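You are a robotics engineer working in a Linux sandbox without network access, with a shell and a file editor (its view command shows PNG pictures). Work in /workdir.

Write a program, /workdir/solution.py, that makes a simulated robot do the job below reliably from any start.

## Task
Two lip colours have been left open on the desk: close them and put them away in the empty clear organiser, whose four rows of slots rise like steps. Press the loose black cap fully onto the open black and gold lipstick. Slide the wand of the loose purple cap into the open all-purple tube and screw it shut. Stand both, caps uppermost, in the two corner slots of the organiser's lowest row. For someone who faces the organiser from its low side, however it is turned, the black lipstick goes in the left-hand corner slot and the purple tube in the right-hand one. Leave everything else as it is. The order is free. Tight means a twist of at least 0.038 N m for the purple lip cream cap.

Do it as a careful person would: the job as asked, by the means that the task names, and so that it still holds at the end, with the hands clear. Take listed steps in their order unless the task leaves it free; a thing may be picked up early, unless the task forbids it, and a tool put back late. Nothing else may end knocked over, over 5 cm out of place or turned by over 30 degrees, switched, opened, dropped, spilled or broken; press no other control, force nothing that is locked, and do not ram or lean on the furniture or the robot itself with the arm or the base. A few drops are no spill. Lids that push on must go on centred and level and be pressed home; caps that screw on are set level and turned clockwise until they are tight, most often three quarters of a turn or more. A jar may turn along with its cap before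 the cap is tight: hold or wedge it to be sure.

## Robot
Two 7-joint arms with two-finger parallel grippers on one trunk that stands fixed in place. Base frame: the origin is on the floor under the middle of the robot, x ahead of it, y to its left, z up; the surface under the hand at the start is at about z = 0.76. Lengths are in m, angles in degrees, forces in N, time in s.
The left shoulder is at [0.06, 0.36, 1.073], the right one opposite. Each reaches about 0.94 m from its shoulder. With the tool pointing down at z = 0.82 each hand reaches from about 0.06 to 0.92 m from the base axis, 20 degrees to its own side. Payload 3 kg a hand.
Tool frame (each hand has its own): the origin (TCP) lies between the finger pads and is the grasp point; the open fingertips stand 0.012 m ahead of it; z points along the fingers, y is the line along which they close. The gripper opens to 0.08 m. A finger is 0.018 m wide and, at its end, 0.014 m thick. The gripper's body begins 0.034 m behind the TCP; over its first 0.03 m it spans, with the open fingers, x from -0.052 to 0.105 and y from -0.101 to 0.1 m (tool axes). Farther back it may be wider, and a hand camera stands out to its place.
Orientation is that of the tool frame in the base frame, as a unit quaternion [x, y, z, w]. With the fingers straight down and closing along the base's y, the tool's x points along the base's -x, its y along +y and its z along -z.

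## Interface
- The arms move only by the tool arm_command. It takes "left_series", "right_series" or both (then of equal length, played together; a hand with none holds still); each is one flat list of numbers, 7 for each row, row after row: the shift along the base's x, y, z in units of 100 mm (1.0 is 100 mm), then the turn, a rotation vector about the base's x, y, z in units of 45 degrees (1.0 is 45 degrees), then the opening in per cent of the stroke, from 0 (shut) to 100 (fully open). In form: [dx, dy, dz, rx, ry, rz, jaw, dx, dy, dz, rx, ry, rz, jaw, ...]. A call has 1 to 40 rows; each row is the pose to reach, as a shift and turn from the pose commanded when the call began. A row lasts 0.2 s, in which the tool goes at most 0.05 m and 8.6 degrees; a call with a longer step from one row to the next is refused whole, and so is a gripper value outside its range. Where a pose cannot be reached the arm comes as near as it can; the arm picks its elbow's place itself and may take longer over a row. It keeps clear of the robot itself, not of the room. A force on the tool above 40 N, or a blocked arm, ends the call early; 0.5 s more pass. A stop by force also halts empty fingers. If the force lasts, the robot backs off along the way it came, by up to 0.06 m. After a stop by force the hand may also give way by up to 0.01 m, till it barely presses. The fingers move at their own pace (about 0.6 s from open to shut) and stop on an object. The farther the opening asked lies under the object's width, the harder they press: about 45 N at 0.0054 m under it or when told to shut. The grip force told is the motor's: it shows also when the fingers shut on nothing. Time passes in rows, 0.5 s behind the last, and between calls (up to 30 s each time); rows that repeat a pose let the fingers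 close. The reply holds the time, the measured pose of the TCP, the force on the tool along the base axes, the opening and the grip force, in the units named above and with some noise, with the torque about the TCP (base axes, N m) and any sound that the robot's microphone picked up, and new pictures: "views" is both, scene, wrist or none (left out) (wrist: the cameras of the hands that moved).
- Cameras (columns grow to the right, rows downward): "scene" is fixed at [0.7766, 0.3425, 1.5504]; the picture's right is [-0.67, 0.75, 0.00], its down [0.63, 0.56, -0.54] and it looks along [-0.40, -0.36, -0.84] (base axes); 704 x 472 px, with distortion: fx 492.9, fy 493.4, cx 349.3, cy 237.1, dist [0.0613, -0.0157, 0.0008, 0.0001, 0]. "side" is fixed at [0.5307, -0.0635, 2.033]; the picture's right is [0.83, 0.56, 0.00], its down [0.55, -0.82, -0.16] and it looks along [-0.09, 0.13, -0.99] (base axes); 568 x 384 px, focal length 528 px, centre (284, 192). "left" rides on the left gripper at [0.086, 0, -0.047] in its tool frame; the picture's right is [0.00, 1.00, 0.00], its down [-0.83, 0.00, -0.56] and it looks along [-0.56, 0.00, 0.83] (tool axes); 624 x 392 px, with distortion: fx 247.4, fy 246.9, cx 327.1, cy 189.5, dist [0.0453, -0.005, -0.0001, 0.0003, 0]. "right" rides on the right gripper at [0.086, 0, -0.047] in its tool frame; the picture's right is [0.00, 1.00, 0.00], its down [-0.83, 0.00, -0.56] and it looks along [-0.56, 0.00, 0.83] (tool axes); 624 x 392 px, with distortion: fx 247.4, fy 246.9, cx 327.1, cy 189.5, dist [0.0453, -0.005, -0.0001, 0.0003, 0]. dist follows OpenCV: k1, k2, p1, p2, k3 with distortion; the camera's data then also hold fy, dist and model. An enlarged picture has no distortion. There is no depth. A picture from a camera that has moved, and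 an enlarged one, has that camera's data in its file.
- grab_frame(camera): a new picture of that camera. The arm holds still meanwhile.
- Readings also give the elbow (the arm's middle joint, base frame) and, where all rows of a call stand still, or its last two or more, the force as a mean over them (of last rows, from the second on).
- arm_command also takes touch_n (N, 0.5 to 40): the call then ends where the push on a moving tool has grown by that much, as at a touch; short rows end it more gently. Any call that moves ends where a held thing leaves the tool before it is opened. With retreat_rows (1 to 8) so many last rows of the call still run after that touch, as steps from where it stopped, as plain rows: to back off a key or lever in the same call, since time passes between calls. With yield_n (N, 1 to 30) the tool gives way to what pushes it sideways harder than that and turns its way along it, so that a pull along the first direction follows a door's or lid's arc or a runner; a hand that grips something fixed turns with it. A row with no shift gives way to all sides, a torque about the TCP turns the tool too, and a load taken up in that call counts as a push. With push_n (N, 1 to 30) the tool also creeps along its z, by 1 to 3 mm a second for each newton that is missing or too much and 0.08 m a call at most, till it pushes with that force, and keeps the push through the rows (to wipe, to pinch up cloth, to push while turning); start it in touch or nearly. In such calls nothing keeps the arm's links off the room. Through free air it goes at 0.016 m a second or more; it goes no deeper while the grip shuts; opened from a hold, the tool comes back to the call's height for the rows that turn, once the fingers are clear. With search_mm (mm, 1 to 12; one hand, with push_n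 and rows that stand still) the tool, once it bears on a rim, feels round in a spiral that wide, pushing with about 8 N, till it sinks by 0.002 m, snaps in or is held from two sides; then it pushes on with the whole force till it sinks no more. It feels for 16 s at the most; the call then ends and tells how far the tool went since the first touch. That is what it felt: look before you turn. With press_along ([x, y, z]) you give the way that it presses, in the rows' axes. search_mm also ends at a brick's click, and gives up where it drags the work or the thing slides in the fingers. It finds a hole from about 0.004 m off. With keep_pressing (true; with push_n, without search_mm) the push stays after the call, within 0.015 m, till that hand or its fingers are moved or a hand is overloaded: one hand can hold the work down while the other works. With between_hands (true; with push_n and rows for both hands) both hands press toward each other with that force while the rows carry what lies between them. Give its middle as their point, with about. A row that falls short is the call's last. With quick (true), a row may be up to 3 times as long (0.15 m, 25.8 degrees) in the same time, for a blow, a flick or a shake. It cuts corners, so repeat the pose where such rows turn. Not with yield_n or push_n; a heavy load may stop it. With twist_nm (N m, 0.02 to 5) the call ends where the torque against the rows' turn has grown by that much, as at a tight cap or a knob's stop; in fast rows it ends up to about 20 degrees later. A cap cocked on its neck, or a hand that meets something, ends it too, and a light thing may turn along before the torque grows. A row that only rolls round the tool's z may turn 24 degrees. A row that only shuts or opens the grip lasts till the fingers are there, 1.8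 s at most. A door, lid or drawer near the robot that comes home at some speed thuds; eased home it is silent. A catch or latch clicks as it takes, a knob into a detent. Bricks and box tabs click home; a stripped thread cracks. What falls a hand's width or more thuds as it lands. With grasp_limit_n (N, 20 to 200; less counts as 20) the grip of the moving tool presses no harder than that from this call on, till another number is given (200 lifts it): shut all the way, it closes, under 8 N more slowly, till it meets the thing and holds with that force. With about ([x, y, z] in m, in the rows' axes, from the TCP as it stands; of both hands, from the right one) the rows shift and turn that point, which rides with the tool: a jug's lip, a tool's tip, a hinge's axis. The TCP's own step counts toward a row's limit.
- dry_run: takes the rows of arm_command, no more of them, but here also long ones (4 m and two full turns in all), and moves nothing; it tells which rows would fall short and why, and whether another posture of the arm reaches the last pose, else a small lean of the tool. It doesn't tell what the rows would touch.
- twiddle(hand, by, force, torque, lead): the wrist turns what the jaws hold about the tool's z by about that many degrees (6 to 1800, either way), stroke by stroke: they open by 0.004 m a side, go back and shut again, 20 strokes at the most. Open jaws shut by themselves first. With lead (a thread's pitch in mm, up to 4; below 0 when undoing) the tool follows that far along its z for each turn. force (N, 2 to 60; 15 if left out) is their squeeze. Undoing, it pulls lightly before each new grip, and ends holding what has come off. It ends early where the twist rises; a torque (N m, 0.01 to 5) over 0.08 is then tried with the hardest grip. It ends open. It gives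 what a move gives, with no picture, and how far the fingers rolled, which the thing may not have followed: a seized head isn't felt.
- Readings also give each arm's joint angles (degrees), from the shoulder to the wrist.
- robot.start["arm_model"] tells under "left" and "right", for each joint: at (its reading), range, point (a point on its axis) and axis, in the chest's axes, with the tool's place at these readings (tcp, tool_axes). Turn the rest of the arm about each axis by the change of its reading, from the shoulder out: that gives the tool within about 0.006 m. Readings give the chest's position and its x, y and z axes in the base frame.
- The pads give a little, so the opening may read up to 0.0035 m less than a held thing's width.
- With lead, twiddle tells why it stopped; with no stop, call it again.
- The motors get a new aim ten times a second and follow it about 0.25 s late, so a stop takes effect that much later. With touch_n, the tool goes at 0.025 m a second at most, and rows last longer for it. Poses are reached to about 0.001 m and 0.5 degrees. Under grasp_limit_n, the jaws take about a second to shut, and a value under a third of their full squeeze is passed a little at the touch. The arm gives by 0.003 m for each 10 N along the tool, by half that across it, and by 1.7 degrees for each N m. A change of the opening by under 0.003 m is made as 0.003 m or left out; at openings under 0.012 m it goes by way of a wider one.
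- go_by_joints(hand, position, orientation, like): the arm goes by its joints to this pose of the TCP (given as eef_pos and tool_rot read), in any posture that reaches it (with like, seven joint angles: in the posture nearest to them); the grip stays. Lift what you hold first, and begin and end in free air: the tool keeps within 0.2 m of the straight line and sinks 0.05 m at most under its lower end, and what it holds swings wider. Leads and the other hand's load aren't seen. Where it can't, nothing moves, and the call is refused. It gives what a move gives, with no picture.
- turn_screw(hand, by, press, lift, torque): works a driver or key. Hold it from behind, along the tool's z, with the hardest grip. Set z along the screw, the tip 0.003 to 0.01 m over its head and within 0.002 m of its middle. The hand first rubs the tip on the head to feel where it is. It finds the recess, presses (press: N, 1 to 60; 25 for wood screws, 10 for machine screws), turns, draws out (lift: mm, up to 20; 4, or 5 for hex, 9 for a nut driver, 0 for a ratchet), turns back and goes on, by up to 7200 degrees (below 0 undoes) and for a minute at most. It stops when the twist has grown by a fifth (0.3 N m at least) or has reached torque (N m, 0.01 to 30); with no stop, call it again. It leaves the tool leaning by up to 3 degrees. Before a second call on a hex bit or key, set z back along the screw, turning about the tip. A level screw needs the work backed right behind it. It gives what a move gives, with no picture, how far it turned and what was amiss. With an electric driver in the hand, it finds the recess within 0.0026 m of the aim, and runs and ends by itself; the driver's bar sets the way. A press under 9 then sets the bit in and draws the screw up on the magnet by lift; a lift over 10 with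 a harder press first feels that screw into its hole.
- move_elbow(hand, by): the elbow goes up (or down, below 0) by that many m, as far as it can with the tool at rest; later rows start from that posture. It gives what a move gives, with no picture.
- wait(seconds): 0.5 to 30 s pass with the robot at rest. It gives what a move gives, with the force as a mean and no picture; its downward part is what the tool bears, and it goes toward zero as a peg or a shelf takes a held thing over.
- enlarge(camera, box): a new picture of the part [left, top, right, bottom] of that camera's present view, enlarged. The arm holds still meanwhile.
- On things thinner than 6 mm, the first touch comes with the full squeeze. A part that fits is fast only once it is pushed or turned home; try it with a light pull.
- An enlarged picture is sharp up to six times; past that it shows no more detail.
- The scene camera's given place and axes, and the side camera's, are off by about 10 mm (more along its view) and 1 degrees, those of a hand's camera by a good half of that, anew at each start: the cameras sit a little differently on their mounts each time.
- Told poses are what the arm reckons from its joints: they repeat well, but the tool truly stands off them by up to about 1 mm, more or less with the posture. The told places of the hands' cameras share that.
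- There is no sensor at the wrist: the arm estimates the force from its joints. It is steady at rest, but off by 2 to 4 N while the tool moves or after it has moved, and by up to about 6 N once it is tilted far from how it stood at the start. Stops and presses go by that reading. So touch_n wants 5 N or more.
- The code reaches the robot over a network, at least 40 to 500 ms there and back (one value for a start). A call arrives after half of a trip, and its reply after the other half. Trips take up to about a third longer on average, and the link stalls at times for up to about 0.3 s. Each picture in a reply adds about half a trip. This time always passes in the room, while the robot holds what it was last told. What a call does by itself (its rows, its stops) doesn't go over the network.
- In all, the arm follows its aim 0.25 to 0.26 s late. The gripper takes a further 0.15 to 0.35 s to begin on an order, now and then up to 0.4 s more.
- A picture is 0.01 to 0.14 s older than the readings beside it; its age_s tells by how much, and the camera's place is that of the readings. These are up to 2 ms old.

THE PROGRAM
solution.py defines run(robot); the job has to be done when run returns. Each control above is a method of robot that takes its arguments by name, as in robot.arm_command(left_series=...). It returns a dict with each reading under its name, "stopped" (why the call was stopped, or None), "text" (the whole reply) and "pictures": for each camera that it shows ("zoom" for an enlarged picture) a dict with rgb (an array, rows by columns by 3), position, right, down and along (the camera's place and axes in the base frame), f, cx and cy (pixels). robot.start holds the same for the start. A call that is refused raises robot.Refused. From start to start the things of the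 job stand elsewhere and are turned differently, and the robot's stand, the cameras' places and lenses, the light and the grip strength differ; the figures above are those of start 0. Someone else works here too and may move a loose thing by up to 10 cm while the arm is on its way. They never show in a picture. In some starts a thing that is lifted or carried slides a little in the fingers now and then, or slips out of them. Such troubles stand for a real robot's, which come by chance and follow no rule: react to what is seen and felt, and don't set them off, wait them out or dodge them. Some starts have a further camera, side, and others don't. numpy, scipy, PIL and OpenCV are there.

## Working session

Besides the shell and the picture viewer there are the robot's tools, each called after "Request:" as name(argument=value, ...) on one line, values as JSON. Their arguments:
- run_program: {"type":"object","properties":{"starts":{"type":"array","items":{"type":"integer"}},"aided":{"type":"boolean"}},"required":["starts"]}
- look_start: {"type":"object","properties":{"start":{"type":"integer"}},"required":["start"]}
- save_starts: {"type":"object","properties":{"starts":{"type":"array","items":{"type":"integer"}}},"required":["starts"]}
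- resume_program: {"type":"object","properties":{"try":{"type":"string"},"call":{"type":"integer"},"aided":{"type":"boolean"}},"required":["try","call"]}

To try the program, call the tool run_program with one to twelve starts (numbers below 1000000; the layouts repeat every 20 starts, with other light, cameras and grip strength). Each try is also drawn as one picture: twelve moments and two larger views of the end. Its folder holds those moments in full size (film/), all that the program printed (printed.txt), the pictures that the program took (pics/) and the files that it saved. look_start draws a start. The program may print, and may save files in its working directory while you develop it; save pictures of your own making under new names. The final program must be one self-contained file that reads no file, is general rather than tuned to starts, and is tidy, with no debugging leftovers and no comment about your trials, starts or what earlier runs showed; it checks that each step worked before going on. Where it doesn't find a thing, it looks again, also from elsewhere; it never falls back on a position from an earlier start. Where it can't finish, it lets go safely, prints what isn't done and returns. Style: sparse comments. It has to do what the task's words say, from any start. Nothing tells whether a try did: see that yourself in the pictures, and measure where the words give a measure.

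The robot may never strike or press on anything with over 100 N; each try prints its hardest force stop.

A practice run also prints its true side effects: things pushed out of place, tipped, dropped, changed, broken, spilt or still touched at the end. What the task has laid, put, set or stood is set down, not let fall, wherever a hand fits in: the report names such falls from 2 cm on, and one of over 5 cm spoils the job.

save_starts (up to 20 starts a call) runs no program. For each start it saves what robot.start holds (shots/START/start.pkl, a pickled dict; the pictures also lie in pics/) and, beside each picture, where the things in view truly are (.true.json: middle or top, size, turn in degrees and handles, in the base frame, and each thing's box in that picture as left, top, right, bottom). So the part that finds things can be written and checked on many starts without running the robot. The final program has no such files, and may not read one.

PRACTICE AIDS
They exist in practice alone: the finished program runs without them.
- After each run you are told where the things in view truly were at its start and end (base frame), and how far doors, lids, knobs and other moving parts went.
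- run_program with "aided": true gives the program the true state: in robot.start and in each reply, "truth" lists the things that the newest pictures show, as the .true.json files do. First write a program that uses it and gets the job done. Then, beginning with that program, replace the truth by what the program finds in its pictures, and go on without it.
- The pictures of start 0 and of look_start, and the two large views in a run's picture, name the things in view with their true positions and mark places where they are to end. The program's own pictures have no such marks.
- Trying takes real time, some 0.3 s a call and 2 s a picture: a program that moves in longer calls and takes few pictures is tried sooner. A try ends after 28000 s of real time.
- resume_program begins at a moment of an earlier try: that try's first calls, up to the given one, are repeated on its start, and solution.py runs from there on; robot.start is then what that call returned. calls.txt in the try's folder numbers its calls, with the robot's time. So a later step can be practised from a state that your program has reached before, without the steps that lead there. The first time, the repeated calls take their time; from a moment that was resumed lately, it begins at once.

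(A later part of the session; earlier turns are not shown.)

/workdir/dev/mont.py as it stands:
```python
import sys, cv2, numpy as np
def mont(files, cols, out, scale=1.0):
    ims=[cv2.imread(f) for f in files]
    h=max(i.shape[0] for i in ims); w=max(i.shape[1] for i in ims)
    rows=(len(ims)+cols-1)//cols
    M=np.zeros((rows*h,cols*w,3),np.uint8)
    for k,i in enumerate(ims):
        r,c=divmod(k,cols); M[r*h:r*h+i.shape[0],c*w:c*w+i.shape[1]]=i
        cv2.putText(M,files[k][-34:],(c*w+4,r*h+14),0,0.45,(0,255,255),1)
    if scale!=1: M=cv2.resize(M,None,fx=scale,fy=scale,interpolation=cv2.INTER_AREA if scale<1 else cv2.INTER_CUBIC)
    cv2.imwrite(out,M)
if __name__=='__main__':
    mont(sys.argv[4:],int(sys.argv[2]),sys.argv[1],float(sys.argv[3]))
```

View /workdir/pics/m_scene_a.png

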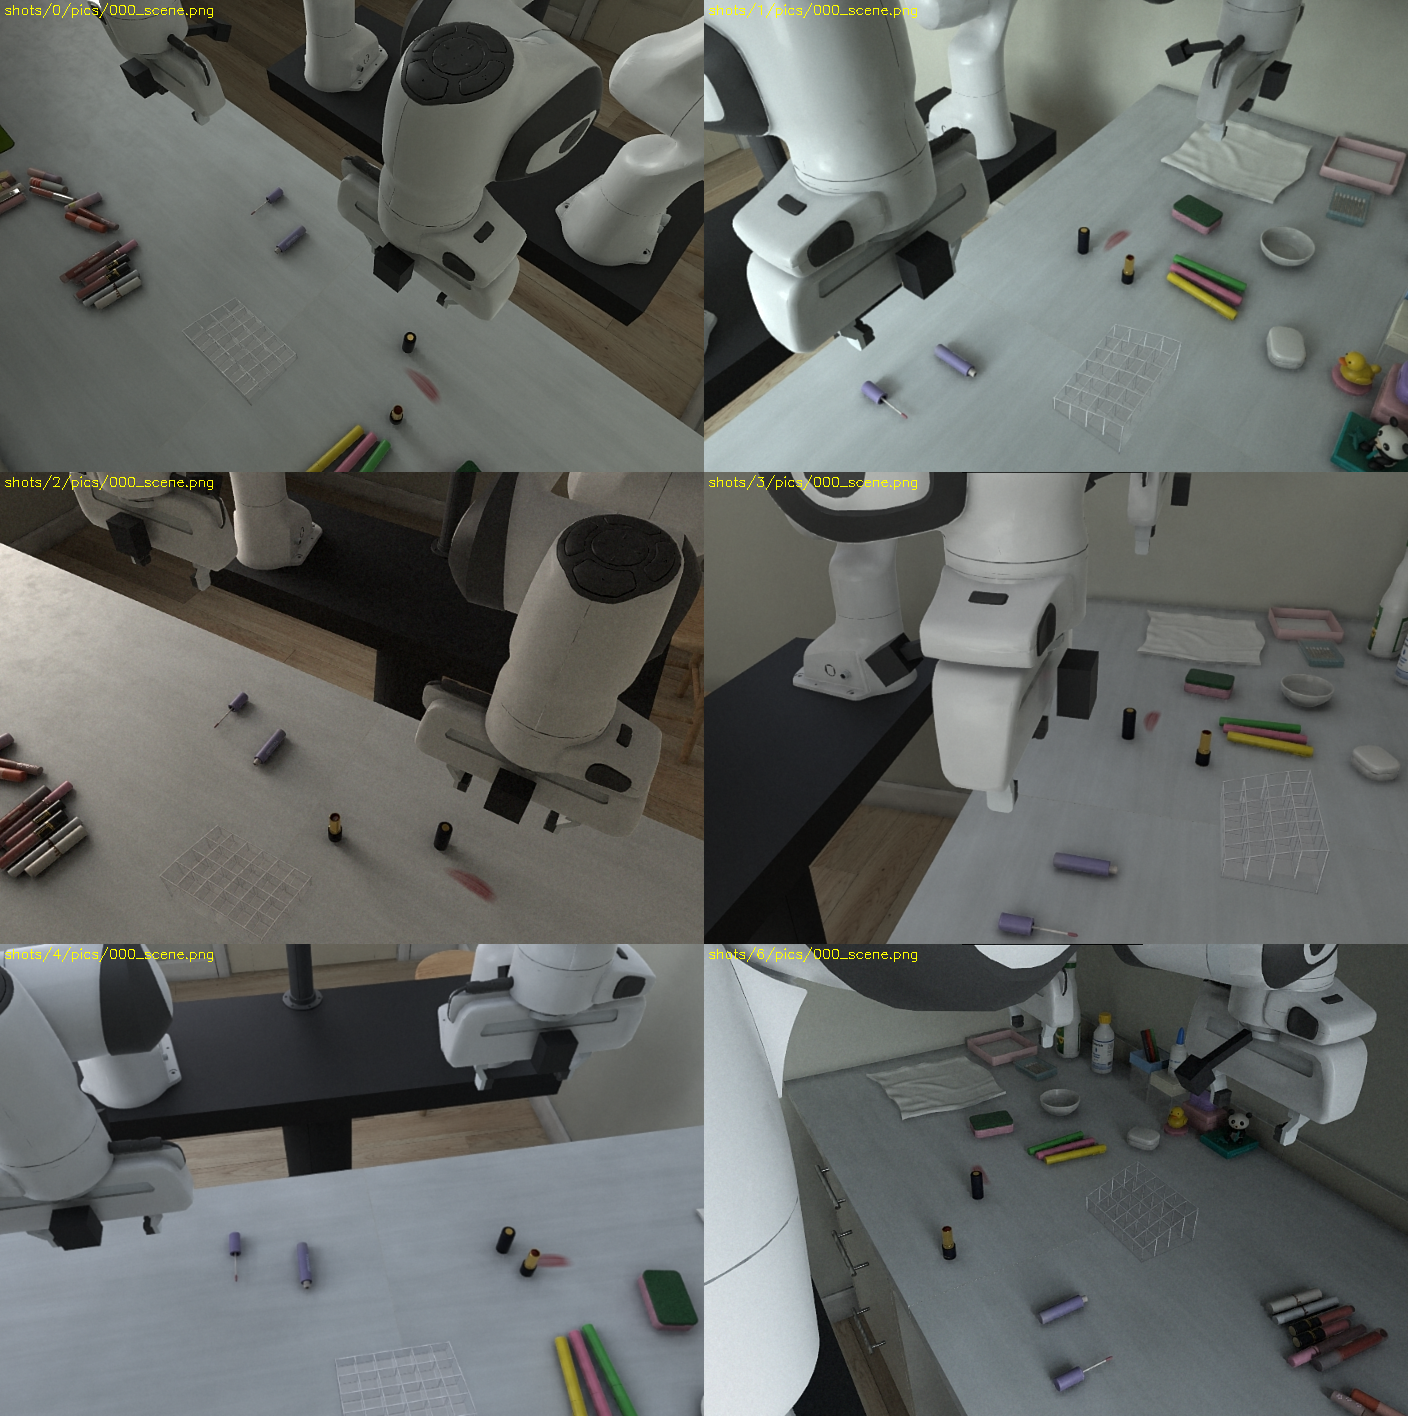

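```bash
cd /workdir; cat > dev/base0.py <<'E'
import numpy as np, cv2, pickle, os, time
from scipy.spatial.transform import Rotation as Rot

def rz(a): return Rot.from_euler('z',a,degrees=True).as_matrix()
def ry(a): return Rot.from_euler('y',a,degrees=True).as_matrix()
def rx(a): return Rot.from_euler('x',a,degrees=True).as_matrix()
DOWN=np.diag([-1.,1,-1])
class B:
    def __init__(s,robot):
        s.r=robot; s.last=robot.start; s.jaw={'left':100,'right':100}; s.log=[]
    def pose(s,h):
        return np.array(s.last[h+'_eef_pos']), Rot.from_quat(s.last[h+'_tool_rot']).as_matrix()
    def move(s,h,p=None,R=None,jaw=None,step=0.04,ang=8,hold=0,**kw):
        for it in range(4):
            p0,R0=s.pose(h)
            p1=p0 if p is None else np.array(p,float); R1=R0 if R is None else R
            if jaw is not None: s.jaw[h]=jaw
            rv=Rot.from_matrix(R1@R0.T).as_rotvec(degrees=True); d=p1-p0
            n=int(max(1,np.ceil(np.linalg.norm(d)/step),np.ceil(np.linalg.norm(rv)/ang)))
            ks=list(range(1,n+1))+[n]*hold
            rows=[]
            for k in ks[:40]:
                rows+=list(d*k/n*10)+list(rv*k/n/45)+[s.jaw[h]]
            s.last=s.r.arm_command(**{h+'_series':[float(x) for x in rows]},**kw)
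            if s.last['stopped']: print('STOP',s.last['stopped']); break
            if len(ks)<=40: break
        p0,R0=s.pose(h)
        print(h,'at',p0.round(4),'err',((p0-p1)*1000).round(1),np.linalg.norm(Rot.from_matrix(R1@R0.T).as_rotvec(degrees=True)).round(2),s.last[h+'_joint angles'],'F',s.last[h+'_force'],'gap',s.last[h+'_finger_gap'])
        return s.last
    def keep(s,tag,rep,cam):
        rec={k:v for k,v in rep.items() if k!='pictures'}; rec['pic']=rep['pictures'][cam]; rec['tag']=tag
        s.log.append(rec); return rec['pic']
    def grab(s,cam,tag=''):
        rep=s.r.grab_frame(camera=cam); s.keep(tag,rep,cam); return rep
    def zoom(s,cam,box,tag=''):
        rep=s.r.enlarge(camera=cam,box=[int(b) for b in box]); s.keep(tag,rep,'zoom'); return rep
    def save(s): pickle.dump(s.log,open('log.pkl','wb'))
def proj(pic,P):
    d=np.array(P)-pic['position']
    return np.array([pic['cx']+pic['f']*(d@pic['right'])/(d@pic['along']),pic['cy']+pic['f']*(d@pic['down'])/(d@pic['along'])])
E
cat dev/base0.py > solution.py; cat >> solution.py <<'E'
def run(robot):
    print(os.getcwd(), os.listdir('.'), os.path.exists('/workdir/dev'), os.cpu_count())
    b=B(robot)
    def look(h,P,R,dist,w,tag):
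        # camera axis through P at that distance
        along=R@np.array([-0.5637,0,0.826]); c=np.array(P)-along*dist
        b.move(h,c-R@np.array([0.086,0,-0.047]),R)
        rep=b.grab(h,tag); u=proj(rep['pictures'][h],P)
        t=time.time(); rep=b.zoom(h,[u[0]-w,u[1]-w*0.63,u[0]+w,u[1]+w*0.63],tag+'z'); print('zoom time',time.time()-t)
        return rep
    rep=look('right',[0.487,-0.07,0.768],ry(34.3)@DOWN,0.17,75,'tube top')
    print({k:(v if k!='rgb' else v.shape) for k,v in rep['pictures']['zoom'].items()}); print(rep['text']); print(rep.keys())
    look('right',[0.457,-0.17,0.768],ry(34.3)@DOWN,0.17,75,'cap top')
    look('right',[0.487,-0.07,0.768],rz(90)@DOWN,0.15,75,'tube side')
    look('right',[0.457,-0.17,0.768],rz(90)@DOWN,0.15,75,'cap side')
    b.move('right',[0.5,-0.2,0.95],rz(90)@DOWN)
    look('right',[0.52,-0.07,0.768],rz(170)@DOWN,0.15,52,'tube front')
    look('right',[0.457,-0.17,0.768],rz(170)@DOWN,0.15,52,'cap front')
    b.move('right',[0.45,-0.3,1.0],rz(60)@DOWN)
    look('left',[0.5,0.23,0.784],ry(-20)@DOWN,0.17,75,'bcap')
    b.move('left',[0.5,0.25,0.93],DOWN)
    look('left',[0.602,0.287,0.79],ry(-20)@DOWN,0.17,75,'black')
    look('left',[0.602,0.287,0.81],ry(20)@DOWN,0.17,52,'black top')
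    b.move('left',[0.6,0.1,0.95],DOWN)
    look('left',[0.69,0.03,0.79],DOWN,0.22,120,'org')
    look('left',[0.69,0.03,0.79],ry(30)@DOWN,0.22,120,'org top')
    look('left',[0.69,0.03,0.79],rz(-90)@ry(-15)@DOWN,0.24,100,'org side')
    b.zoom('left',[0,0,624,392],'full')
    b.zoom('left',[150,240,470,392],'fingers')
    b.save()
E
```

```text
(no output)
```

Request:
run_program(starts=[0], aided=true)

```text
start 0: the program ran to its end; ended at 38 s after 42 calls; force stops 0; side effects: none; picture: runs/002_start0/film.png
truly, at the start (base frame, m): black lipstick middle [0.602, 0.287, 0.773], turned 72.0 degrees; front row first slot top [0.653, 0.092, 0.763], turned -90.0 degrees; purple lip cream middle [0.487, -0.07, 0.768], turned -90.0 degrees; front row sixth slot top [0.652, -0.033, 0.763], turned -90.0 degrees; black lipstick sleeve middle [0.602, 0.287, 0.8], turned to -0.0 degrees (shut 0.0, open 360.0); black lipstick cap middle [0.5, 0.23, 0.784], turned -90.0 degrees; black lipstick bullet middle [0.602, 0.287, 0.799], slid to -0.0 (shut 0.0, open 0.011); purple lip cream cap middle [0.457, -0.17, 0.768], turned -90.0 degrees; highlighter middle [0.7, 0.276, 0.767], turned 87.0 degrees; highlighter middle [0.706, 0.25, 0.767], turned 82.0 degrees; highlighter middle [0.695, 0.302, 0.767], turned 92.0 degrees; pink-cap lip gloss cap middle [0.734, -0.29, 0.767], turned 86.0 degrees; short pink black-cap lip gloss cap middle [0.747, -0.273, 0.768], turned 83.0 degrees; crusted white lip tint cap middle [0.761, -0.234, 0.766], turned 82.0 degrees; crusted cream lip oil cap middle [0.759, -0.215, 0.768], turned 81.0 degrees; frosted-cap lip tint cap middle [0.753, -0.308, 0.769], turned 86.0 degrees
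truly, at the end (base frame, m): black lipstick middle [0.602, 0.287, 0.773], turned 72.0 degrees; front row first slot top [0.653, 0.092, 0.763], turned -90.0 degrees; purple lip cream middle [0.487, -0.07, 0.768], turned -90.0 degrees; front row sixth slot top [0.652, -0.033, 0.763], turned -90.0 degrees; clear lipstick organiser middle [0.69, 0.03, 0.791], turned -90.0 degrees; highlighter middle [0.706, 0.25, 0.767], turned 82.0 degrees; yellow highlighter cap middle [0.751, 0.243, 0.767], turned 82.0 degrees; highlighter middle [0.7, 0.276, 0.767], turned 87.0 degrees; black lipstick sleeve middle [0.602, 0.287, 0.8], turned to -0.0 degrees (shut 0.0, open 360.0); black lipstick bullet middle [0.602, 0.287, 0.799], slid to -0.0 (shut 0.0, open 0.011); pink highlighter cap middle [0.746, 0.273, 0.767], turned 87.0 degrees; white earphone case lid middle [0.85, 0.225, 0.781], turned to -0.0 degrees (shut 0.0, open 115.0); highlighter middle [0.695, 0.302, 0.767], turned 92.0 degrees; green highlighter cap middle [0.74, 0.303, 0.767], turned 92.0 degrees; white earphone case middle [0.85, 0.225, 0.767], turned -65.0 degrees; black lipstick cap middle [0.5, 0.23, 0.784], turned -90.0 degrees
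truly, parts that move: black lipstick sleeve turns from 0 (shut) to 360 (open) degrees: -0 at the start, -0 to -0 on the way, -0 at the end; black lipstick bullet slides from 0 (shut) to 11 (open) mm: -0 at the start, -0 to -0 on the way, -0 at the end; white earphone case lid turns from 0 (shut) to 115 (open) degrees: -0 at the start, -0 to -0 on the way, -0 at the end
': (388, 624, 3)}
4.09 times; it has an f, cx and cy of its own
dict_keys(['stopped', 'text', '4.09 times; it has an f, cx and cy of its own', 'truth', 'pictures'])
right at [ 0.5015 -0.1701  0.8515] err [-0.  -0.1  0.8] 0.34 [11.8, 26.1, 7.8, 115.9, 8.3, 70.7, 14.8] F [-0.4, -0.1, -1.1] gap 0.0799
zoom time 0.49976420402526855
right at [ 0.4878 -0.0688  0.8452] err [ 0.8 -0.2  0.3] 0.51 [12.1, 18.8, 21.0, 133.5, -14.1, 29.8, -45.9] F [0.0, -1.8, 0.2] gap 0.0799
zoom time 0.5771129131317139
right at [ 0.4569 -0.1683  0.8447] err [-0.1  0.3 -0.2] 0.49 [2.4, 9.0, 21.8, 148.8, -7.6, 22.8, -59.0] F [0.8, -1.1, 0.6] gap 0.0799
zoom time 0.48578619956970215
right at [ 0.5001 -0.2002  0.95  ] err [ 0.1 -0.2  0. ] 0.48 [-1.5, -3.1, 21.5, 141.9, 1.5, 41.2, -70.8] F [-1.7, -0.4, -0.9] gap 0.0799
right at [ 0.5183 -0.069   0.8446] err [-0.3  0.7 -0.3] 0.51 [3.6, 23.4, 27.6, 128.2, -19.8, 32.4, -124.3] F [-0.7, -1.4, -0.5] gap 0.0799
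zoom time 0.5101363658905029
right at [ 0.4561 -0.1703  0.8454] err [ 0.5 -0.6  0.5] 0.36 [-7.8, 9.5, 31.2, 149.0, -12.0, 23.0, -135.8] F [0.0, -0.6, -0.4] gap 0.0799
zoom time 0.4740774631500244
right at [ 0.4499 -0.2997  0.9998] err [-0.1  0.3 -0.2] 0.62 [-17.9, -23.4, 26.9, 151.9, 14.0, 50.2, -61.5] F [0.4, 0.4, -1.0] gap 0.0799
left at [0.458  0.2299 0.8681] err [-0.8 -0.1 -0.3] 0.27 [-6.3, 2.8, 14.4, 156.2, -70.4, 3.7, 78.0] F [1.0, -0.7, -1.9] gap 0.0799
zoom time 0.5185163021087646
left at [0.5002 0.25   0.9302] err [0.2 0.  0.2] 0.58 [-2.6, -2.8, 16.7, 145.4, 1.5, 37.3, 12.4] F [-1.5, 1.0, -1.7] gap 0.0799
left at [0.5617 0.2869 0.8741] err [ 0.9 -0.1 -0.3] 0.46 [1.4, 11.0, 2.1, 146.5, -32.5, 3.1, 36.1] F [-0.4, -1.0, -1.5] gap 0.0799
zoom time 0.506342887878418
left at [0.6245 0.2875 0.9018] err [-0.2  0.5  0.7] 0.23 [-11.5, 28.1, 20.2, 104.8, -6.9, 68.9, 11.8] F [-0.3, 0.3, -0.9] gap 0.0799
zoom time 0.5170104503631592
left at [0.6    0.1001 0.949 ] err [ 0.   0.1 -1. ] 0.28 [2.2, 18.5, 24.8, 114.9, -10.6, 48.7, 32.8] F [0.9, -0.1, -1.9] gap 0.0799
left at [0.652  0.0291 0.9257] err [ 0.  -0.9  1. ] 0.11 [9.9, 33.6, 22.7, 95.6, -15.3, 54.0, 38.2] F [-0.2, 0.7, -1.2] gap 0.0799
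zoom time 0.6341643333435059
left at [0.7063 0.0316 0.9247] err [-18.1   1.6  -1. ] 7.05 [17.8, 70.2, 22.5, 27.7, -10.2, 104.3, 29.0] F [-0.3, -0.1, -1.4] gap 0.0799
zoom time 0.6235082149505615
left at [0.6892 0.1158 0.9241] err [-0.8 -1.   0.8] 0.59 [-15.2, 35.5, 38.3, 102.0, -9.8, 44.5, -67.0] F [0.3, -1.4, -1.1] gap 0.0799
zoom time 0.6243770122528076
```

```bash
cd /workdir; ls runs/002_start0 runs/002_start0/pics; head -12 runs/002_start0/printed.txt; head -8 runs/002_start0/calls.txt | cut -c1-300
```

```text
runs/002_start0:
calls.txt
film
film.png
log.pkl
pics
printed.txt
solution.py

runs/002_start0/pics:
000_left.json
000_left.png
000_right.json
000_right.png
000_scene.json
000_scene.png
000_side.json
000_side.png
002_right.json
002_right.png
003_zoom.json
003_zoom.png
005_right.json
005_right.png
006_zoom.json
006_zoom.png
009_right.json
009_right.png
010_zoom.json
010_zoom.png
012_right.json
012_right.png
013_zoom.json
013_zoom.png
017_right.json
017_right.png
018_zoom.json
018_zoom.png
020_right.json
020_right.png
021_zoom.json
021_zoom.png
025_left.json
025_left.png
026_zoom.json
026_zoom.png
030_left.json
030_left.png
031_zoom.json
031_zoom.png
033_left.json
033_left.png
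034_zoom.json
034_zoom.png
038_left.json
038_left.png
039_zoom.json
039_zoom.png
041_left.json
041_left.png
042_zoom.json
042_zoom.png
045_left.json
045_left.png
046_zoom.json
046_zoom.png
047_zoom.json
047_zoom.png
048_zoom.json
048_zoom.png
/workdir/runs/002_start0 ['.link', 'solution.py', 'printed.txt', 'pics'] True 2
right at [ 0.5308 -0.0699  0.8498] err [-0.7  0.1 -0.9] 0.29 [17.7, 36.2, 10.4, 99.5, 9.3, 75.9, 23.0] F [0.5, -2.0, -1.2] gap 0.0799
zoom time 0.5959455966949463
{'position': array([ 0.4874, -0.069 ,  0.9383]), 'right': array([ 2.e-04,  1.e+00, -7.e-04]), 'down': array([ 1.e+00, -2.e-04, -3.e-04]), 'along': array([-3.e-04, -7.e-04, -1.e+00]), 'f': 1011.0, 'cx': 320.6, 'cy': 198.2, 'age_s': 0.039, 'rgb': (388, 624, 3)}
4.09 times; it has an f, cx and cy of its own
dict_keys(['stopped', 'text', '4.09 times; it has an f, cx and cy of its own', 'truth', 'pictures'])
right at [ 0.5015 -0.1701  0.8515] err [-0.  -0.1  0.8] 0.34 [11.8, 26.1, 7.8, 115.9, 8.3, 70.7, 14.8] F [-0.4, -0.1, -1.1] gap 0.0799
zoom time 0.49976420402526855
right at [ 0.4878 -0.0688  0.8452] err [ 0.8 -0.2  0.3] 0.51 [12.1, 18.8, 21.0, 133.5, -14.1, 29.8, -45.9] F [0.0, -1.8, 0.2] gap 0.0799
zoom time 0.5771129131317139
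right at [ 0.4569 -0.1683  0.8447] err [-0.1  0.3 -0.2] 0.49 [2.4, 9.0, 21.8, 148.8, -7.6, 22.8, -59.0] F [0.8, -1.1, 0.6] gap 0.0799
zoom time 0.48578619956970215
1 2.2 s arm_command
2 2.3 s grab_frame
3 2.6 s enlarge
4 3.9 s arm_command
5 4.1 s grab_frame
6 4.3 s enlarge
7 7.5 s arm_command
8 7.6 s grab_frame
```

```bash
cd /workdir; P=runs/002_start0/pics; python3 dev/mont.py pics/a.png 2 1 $P/{003,006,010,013,018,021,026,031}_zoom.png; python3 dev/mont.py pics/b.png 2 1 $P/{034,039,042,046,047,048}_zoom.png $P/038_left.png $P/045_left.png
```

```text
(no output)
```

View /workdir/pics/a.png

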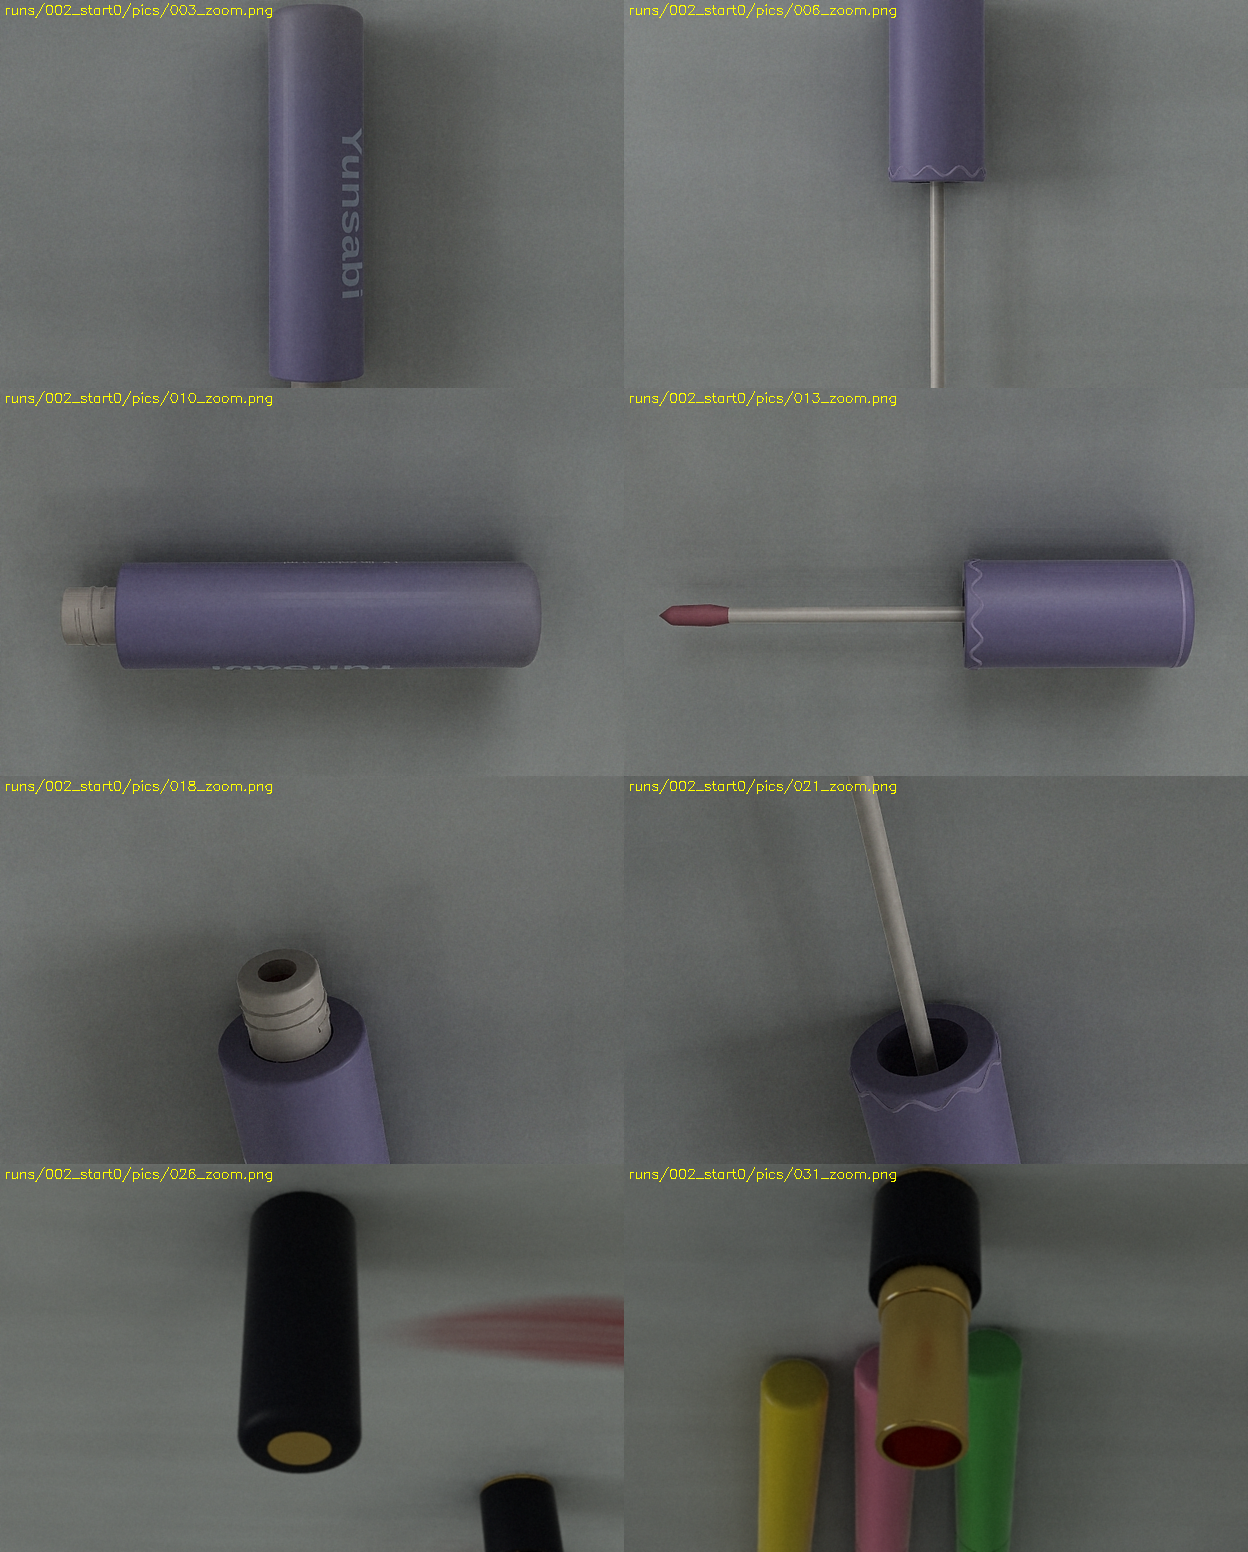

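View /workdir/pics/b.png

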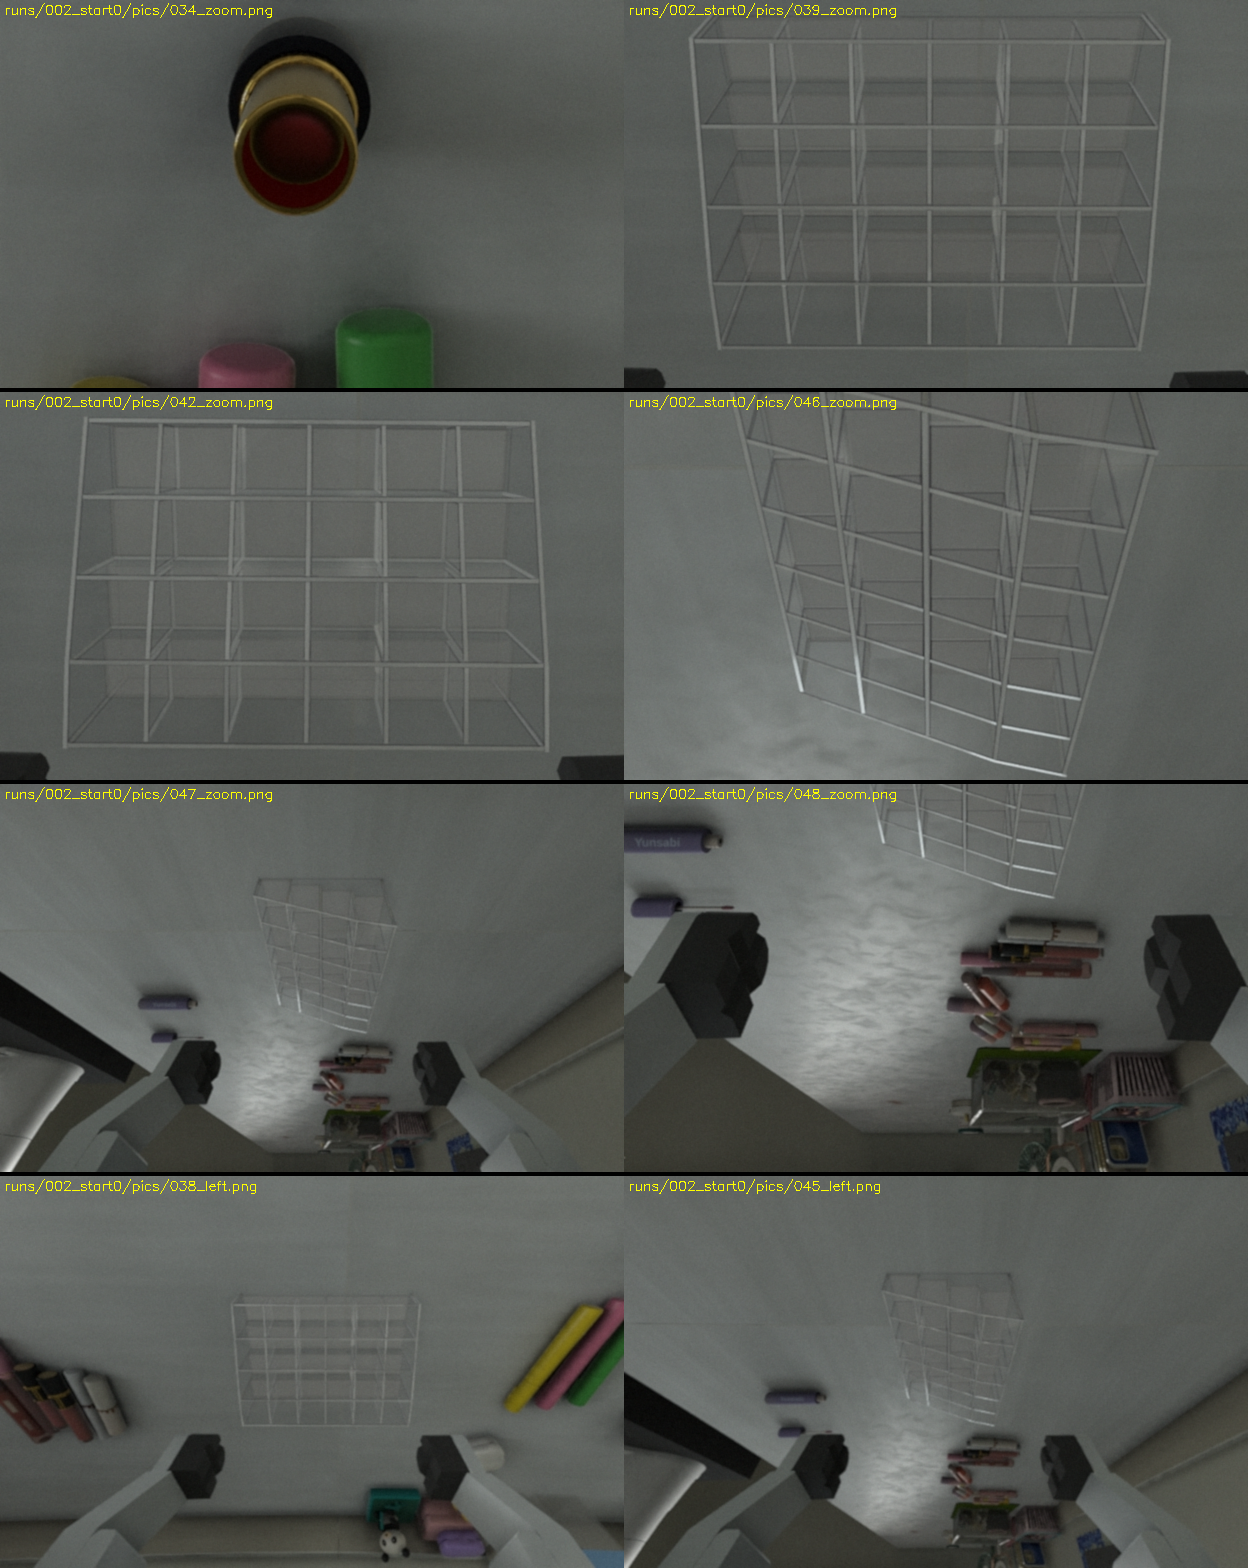

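```bash
cd /workdir; cat > dev/kin.py <<'E'
import numpy as np, pickle
from scipy.spatial.transform import Rotation as Rot
def rodr(a,t):
    K=np.array([[0,-a[2],a[1]],[a[2],0,-a[0]],[-a[1],a[0],0]])
    return np.eye(3)+np.sin(t)*K+(1-np.cos(t))*K@K
class Kin:
    def __init__(s,start,h):
        m=start['arm_model'][h]; s.q0=np.array(m['at']); s.lim=np.array(m['range'])
        c=np.array(start['chest position'])
        s.pt=np.array(m['point'])+c; s.ax=np.array(m['axis']); s.ax/=np.linalg.norm(s.ax,axis=1)[:,None]
        s.p0=np.array(m['tcp'])+c; s.R0=Rot.from_matrix(np.array(m['tool_axes']).T).as_matrix()
    def fk(s,q):
        R=np.eye(3); t=np.zeros(3); P=[];A=[]
        for i in range(7):
            P.append(R@s.pt[i]+t); A.append(R@s.ax[i])
            Q=rodr(s.ax[i],np.radians(q[i]-s.q0[i])); t=t+R@(s.pt[i]-Q@s.pt[i]); R=R@Q
        return R@s.p0+t,R@s.R0,np.array(P),np.array(A)
    def jac(s,q):
        p,R,P,A=s.fk(q); return p,R,np.vstack([np.cross(A,p-P).T,A.T*0.3])
    def ik(s,p1,R1,q,it=60,pref=None):
        q=np.array(q,float); mid=s.lim.mean(1); half=(s.lim[:,1]-s.lim[:,0])/2
        for k in range(it):
            p,R,J=s.jac(q); e=np.r_[p1-p,0.3*Rot.from_matrix(R1@R.T).as_rotvec()]
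            Ji=J.T@np.linalg.inv(J@J.T+1e-4*np.eye(6))
            z=-((q-mid)/half)**5*0.3 - (0.05*np.radians(q-pref) if pref is not None else 0)
            dq=Ji@e+(np.eye(7)-Ji@J)@z*(k<it-8)
            dq*=min(1,0.3/max(1e-9,np.abs(dq).max()))
            q=np.clip(q+np.degrees(dq),s.lim[:,0],s.lim[:,1])
        p,R,J=s.jac(q); e=np.r_[p1-p,0.3*Rot.from_matrix(R1@R.T).as_rotvec()]
        return q,np.linalg.norm(e),np.min(np.minimum(q-s.lim[:,0],s.lim[:,1]-q)),np.linalg.svd(J)[1][-1]
E
cat > dev/search.py <<'E'
import sys; sys.path.insert(0,'dev')
from kin import *
st=pickle.load(open('shots/0/start.pkl','rb'))
K={h:Kin(st,h) for h in ('left','right')}
def grip(a,r,phi):
    # a: business direction, r: radial direction toward the hand
    f=np.radians(phi); z=a*np.sin(f)-r*np.cos(f); x=a*np.cos(f)+r*np.sin(f)
    return np.c_[x,np.cross(z,x),z]
def best(h,p,R):
    out=[]
    for j7 in (-160,-45,70):
        q=K[h].q0.copy(); q[6]=j7; q[5]=90
        r=K[h].ik(p,R,q,50,pref=np.r_[K[h].q0[:4],0,90,-45])
        if r[1]<1e-3:
            P=K[h].fk(r[0])[2]
            out.append((min(r[2],40)+100*r[3],r,P[4][2]))
    return max(out,key=lambda o:o[0]) if out else None
P=np.array([0.5,0,0.93])
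for el in (0,20,40):
  for az in (-90,):
    a=np.array([np.cos(np.radians(az))*np.cos(np.radians(el)),np.sin(np.radians(az))*np.cos(np.radians(el)),np.sin(np.radians(el))])
    up=np.array([0,0,1.])-a*a[2]; up/=np.linalg.norm(up); fw=np.cross(a,up)
    print('el',el,'az',az,'fw',fw.round(2))
    for roll in range(-135,91,22):
        r=up*np.cos(np.radians(roll))+fw*np.sin(np.radians(roll))
        s=f'  roll {roll:4d} '
        for h,p,R in (('left',P-a*0.04,grip(a,r,30)),('right',P+a*0.05,grip(-a,r,30))):
            b=best(h,p,R)
            s+= f'| {h} '+(f'{np.round(b[1][0]).astype(int)} m{b[1][2]:.0f} sv{b[1][3]:.3f} wz{b[2]:.2f}' if b else 'none').ljust(62)
        print(s)
    b=best('right',P+a*0.03,grip(-a,-fw,90)); print('  axial',b and (np.round(b[1][0]),b[1][2:]))
E
python3 dev/search.py
python3 - <<'E'
import pickle,numpy as np
from scipy.spatial.transform import Rotation as Rot
for s in range(6):
    d=pickle.load(open(f'/workdir/shots/{s}/start.pkl','rb'))
    for h in ('left','right'):
        p=d['pictures'][h]; R=Rot.from_quat(d[h+'_tool_rot']).as_matrix()
        print(s,h,(R.T@(p['position']-d[h+'_eef_pos'])).round(4),(R.T@p['along']).round(4),(R.T@p['right']).round(4),p['f'],p['cx'],p['cy'],p['rgb'].shape,p.get('dist'))
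E
```

```text
el 0 az -90 fw [-1. -0.  0.]
  roll -135 | left [ -25   80   50   91   46  108 -190] m19 sv0.125 wz0.84       | right [ -26   80   50   92   46  108 -190] m19 sv0.126 wz0.84       
  roll -113 | left [ -29   83   61   89   25  101 -195] m14 sv0.114 wz0.90       | right [ -31   83   61   89   24  102 -195] m14 sv0.115 wz0.90       
  roll  -91 | left [ -34   84   71   92    5   94 -199] m10 sv0.114 wz0.96       | right [ -35   84   71   93    5   95 -199] m10 sv0.115 wz0.96       
  roll  -69 | left [ 33  40 -18  95  56 109 109] m10 sv0.128 wz1.07              | right [ 34  40 -20  96  56 110 108] m11 sv0.129 wz1.07              
  roll  -47 | left [ 33  27 -13 108  49  86 101] m18 sv0.137 wz1.11              | right [ 34  26 -15 109  49  87 100] m19 sv0.137 wz1.11              
  roll  -25 | left [ 30  16  -4 122  46  60  93] m26 sv0.145 wz1.13              | right [ 31  15  -6 123  46  61  92] m27 sv0.145 wz1.13              
  roll   -3 | left [ 27   9   6 134  51  34  81] m38 sv0.103 wz1.12              | right [ 28   8   4 134  51  35  80] m39 sv0.104 wz1.12              
  roll   19 | left [ 26   8  16 138  81   9  47] m36 sv0.046 wz1.11              | right [ 27   7  13 138  82  10  46] m36 sv0.048 wz1.11              
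  roll   41 | left [ -46   36   73  135 -143   18 -133] m21 sv0.092 wz1.09       | right [ -48   37   75  136 -143   18 -134] m21 sv0.094 wz1.08       
  roll   63 | left none                                                          | right none                                                          
  roll   85 | left none                                                          | right none                                                          
  axial (array([ -7.,  25.,  24., 134., 100.,  75., 111.]), (np.float64(8.463103243758766), np.float64(0.16100925288111753)))
el 20 az -90 fw [-1. -0.  0.]
  roll -135 | left [ -16   91   49   76   48  125 -199] m8 sv0.104 wz0.78        | right [ -28   64   47  102   50   98 -181] m28 sv0.136 wz0.92       
  roll -113 | left [ -23   93   62   77   26  113 -208] m1 sv0.099 wz0.84        | right [ -32   71   60   97   26   94 -182] m27 sv0.122 wz0.96       
  roll  -91 | left [ 20  57  -6  80  63 130 108] m11 sv0.114 wz0.95              | right [ -33   73   68   95    6   92 -185] m24 sv0.117 wz1.01       
  roll  -69 | left [ 21  44  -6  94  58 111  95] m24 sv0.130 wz1.01              | right [ -35   73   76   98  -13   89 -189] m20 sv0.120 wz1.07       
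  roll  -47 | left [ 19  31  -2 109  57  88  83] m36 sv0.144 wz1.06              | right [ -38   71   82  105  -29   83 -193] m16 sv0.130 wz1.11       
  roll  -25 | left [ 17  19   5 124  63  65  71] m48 sv0.149 wz1.09              | right [ -42   67   86  115  -45   75 -196] m13 sv0.141 wz1.13       
  roll   -3 | left [ 16  12  12 134  80  43  51] m40 sv0.117 wz1.09              | right [ -47   58   87  126  -59   61 -198] m11 sv0.146 wz1.14       
  roll   19 | left [ 19  10  14 137 114  29  15] m37 sv0.088 wz1.10              | right [ -50   41   85  136  -72   40 -194] m15 sv0.118 wz1.12       
  roll   41 | left [ 27   9   7 140 154  35 -30] m10 sv0.101 wz1.08              | right [  17    7   10  136 -102    3 -160] m36 sv0.033 wz1.12       
  roll   63 | left none                                                          | right [  15    5   20  138 -151   22 -118] m13 sv0.075 wz1.13       
  roll   85 | left [ -44   61   64  149  157   78 -120] m7 sv0.132 wz0.95        | right none                                                          
  axial None
el 40 az -90 fw [-1. -0.  0.]
  roll -135 | left none                                                          | right [ -18   45   36  108   58   94 -173] m36 sv0.143 wz1.00       
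  roll -113 | left none                                                          | right [ -25   53   50  100   33   92 -172] m37 sv0.124 wz1.03       
  roll  -91 | left [ 14  67   4  71  61 135  96] m23 sv0.098 wz0.90              | right [ -26   59   60   93   11   94 -174] m35 sv0.113 wz1.07       
  roll  -69 | left [ 13  52   4  89  59 116  81] m38 sv0.126 wz0.96              | right [ -25   60   68   92   -8   96 -179] m30 sv0.110 wz1.11       
  roll  -47 | left [ 10  38   6 107  63  95  68] m51 sv0.145 wz1.00              | right [ -26   58   74   96  -25   94 -185] m24 sv0.114 wz1.15       
  roll  -25 | left [  8  27  10 122  74  75  53] m52 sv0.156 wz1.03              | right [ -29   54   79  104  -40   89 -191] m18 sv0.123 wz1.18       
  roll   -3 | left [  8  19  14 133  94  60  32] m41 sv0.146 wz1.05              | right [ -33   48   83  116  -53   78 -196] m13 sv0.128 wz1.18       
  roll   19 | left [ 10  15  16 140 122  53   5] m34 sv0.133 wz1.05              | right none                                                          
  roll   41 | left [  7  16  22 145 151  59 -26] m13 sv0.140 wz1.03              | right [-51 -60  96 137  71  30  64] m37 sv0.101 wz1.08              
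  roll   63 | left [-34  41  58 147 160  71 -72] m4 sv0.125 wz0.98               | right [  23    3   13  138 -114   23 -167] m36 sv0.075 wz1.14       
  roll   85 | left [ -39   70   57  145  145   90 -106] m19 sv0.141 wz0.90       | right [  23    3   15  143 -151   35 -143] m13 sv0.102 wz1.12       
  axial None
0 left [ 0.0871  0.0004 -0.048 ] [-0.5637  0.      0.826 ] [-1.3e-03  1.0e+00 -9.0e-04] 247.4 327.1 189.5 (392, 624, 3) [ 0.0453 -0.005  -0.0001  0.0003  0.    ]
0 right [ 0.0852  0.0012 -0.0479] [-5.624e-01  8.000e-04  8.267e-01] [-8.0e-04  1.0e+00 -1.4e-03] 247.4 327.1 189.5 (392, 624, 3) [ 0.0453 -0.005  -0.0001  0.0003  0.    ]
1 left [ 0.0868 -0.0005 -0.0481] [-5.621e-01  7.000e-04  8.271e-01] [ 1.e-03  1.e+00 -1.e-04] 247.4 327.1 189.5 (392, 624, 3) [ 0.0453 -0.005  -0.0001  0.0003  0.    ]
1 right [ 0.0865  0.0011 -0.0478] [-5.620e-01 -1.000e-04  8.271e-01] [7.e-04 1.e+00 6.e-04] 247.4 327.1 189.5 (392, 624, 3) [ 0.0453 -0.005  -0.0001  0.0003  0.    ]
2 left [ 0.0865  0.0009 -0.0485] [-5.623e-01 -8.000e-04  8.270e-01] [-4.e-04  1.e+00  8.e-04] 247.4 327.1 189.5 (392, 624, 3) [ 0.0453 -0.005  -0.0001  0.0003  0.    ]
2 right [ 0.0853  0.0009 -0.0478] [-0.5632 -0.001   0.8264] [-1.6e-03  1.0e+00  2.0e-04] 247.4 327.1 189.5 (392, 624, 3) [ 0.0453 -0.005  -0.0001  0.0003  0.    ]
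3 left [ 0.0853  0.001  -0.0482] [-5.636e-01  2.000e-04  8.261e-01] [-7.e-04  1.e+00 -8.e-04] 247.4 327.1 189.5 (392, 624, 3) [ 0.0453 -0.005  -0.0001  0.0003  0.    ]
3 right [ 0.0848 -0.0003 -0.0479] [-5.637e-01  5.000e-04  8.261e-01] [-3.e-04  1.e+00 -8.e-04] 247.4 327.1 189.5 (392, 624, 3) [ 0.0453 -0.005  -0.0001  0.0003  0.    ]
4 left [ 0.0847 -0.0002 -0.048 ] [-0.5627 -0.0014  0.8267] [-5.0e-04  1.0e+00  1.4e-03] 247.4 327.1 189.5 (392, 624, 3) [ 0.0453 -0.005  -0.0001  0.0003  0.    ]
4 right [ 0.0859 -0.001  -0.0479] [-0.5613 -0.0022  0.8276] [-3.0e-04  1.0e+00  2.5e-03] 247.4 327.1 189.5 (392, 624, 3) [ 0.0453 -0.005  -0.0001  0.0003  0.    ]
5 left [ 0.0866  0.0001 -0.0481] [-5.618e-01 -2.000e-04  8.273e-01] [-1.2e-03  1.0e+00 -6.0e-04] 247.4 327.1 189.5 (392, 624, 3) [ 0.0453 -0.005  -0.0001  0.0003  0.    ]
5 right [ 0.0854  0.0011 -0.0474] [-0.5615 -0.0009  0.8274] [-1.2e-03  1.0e+00  2.0e-04] 247.4 327.1 189.5 (392, 624, 3) [ 0.0453 -0.005  -0.0001  0.0003  0.    ]
```

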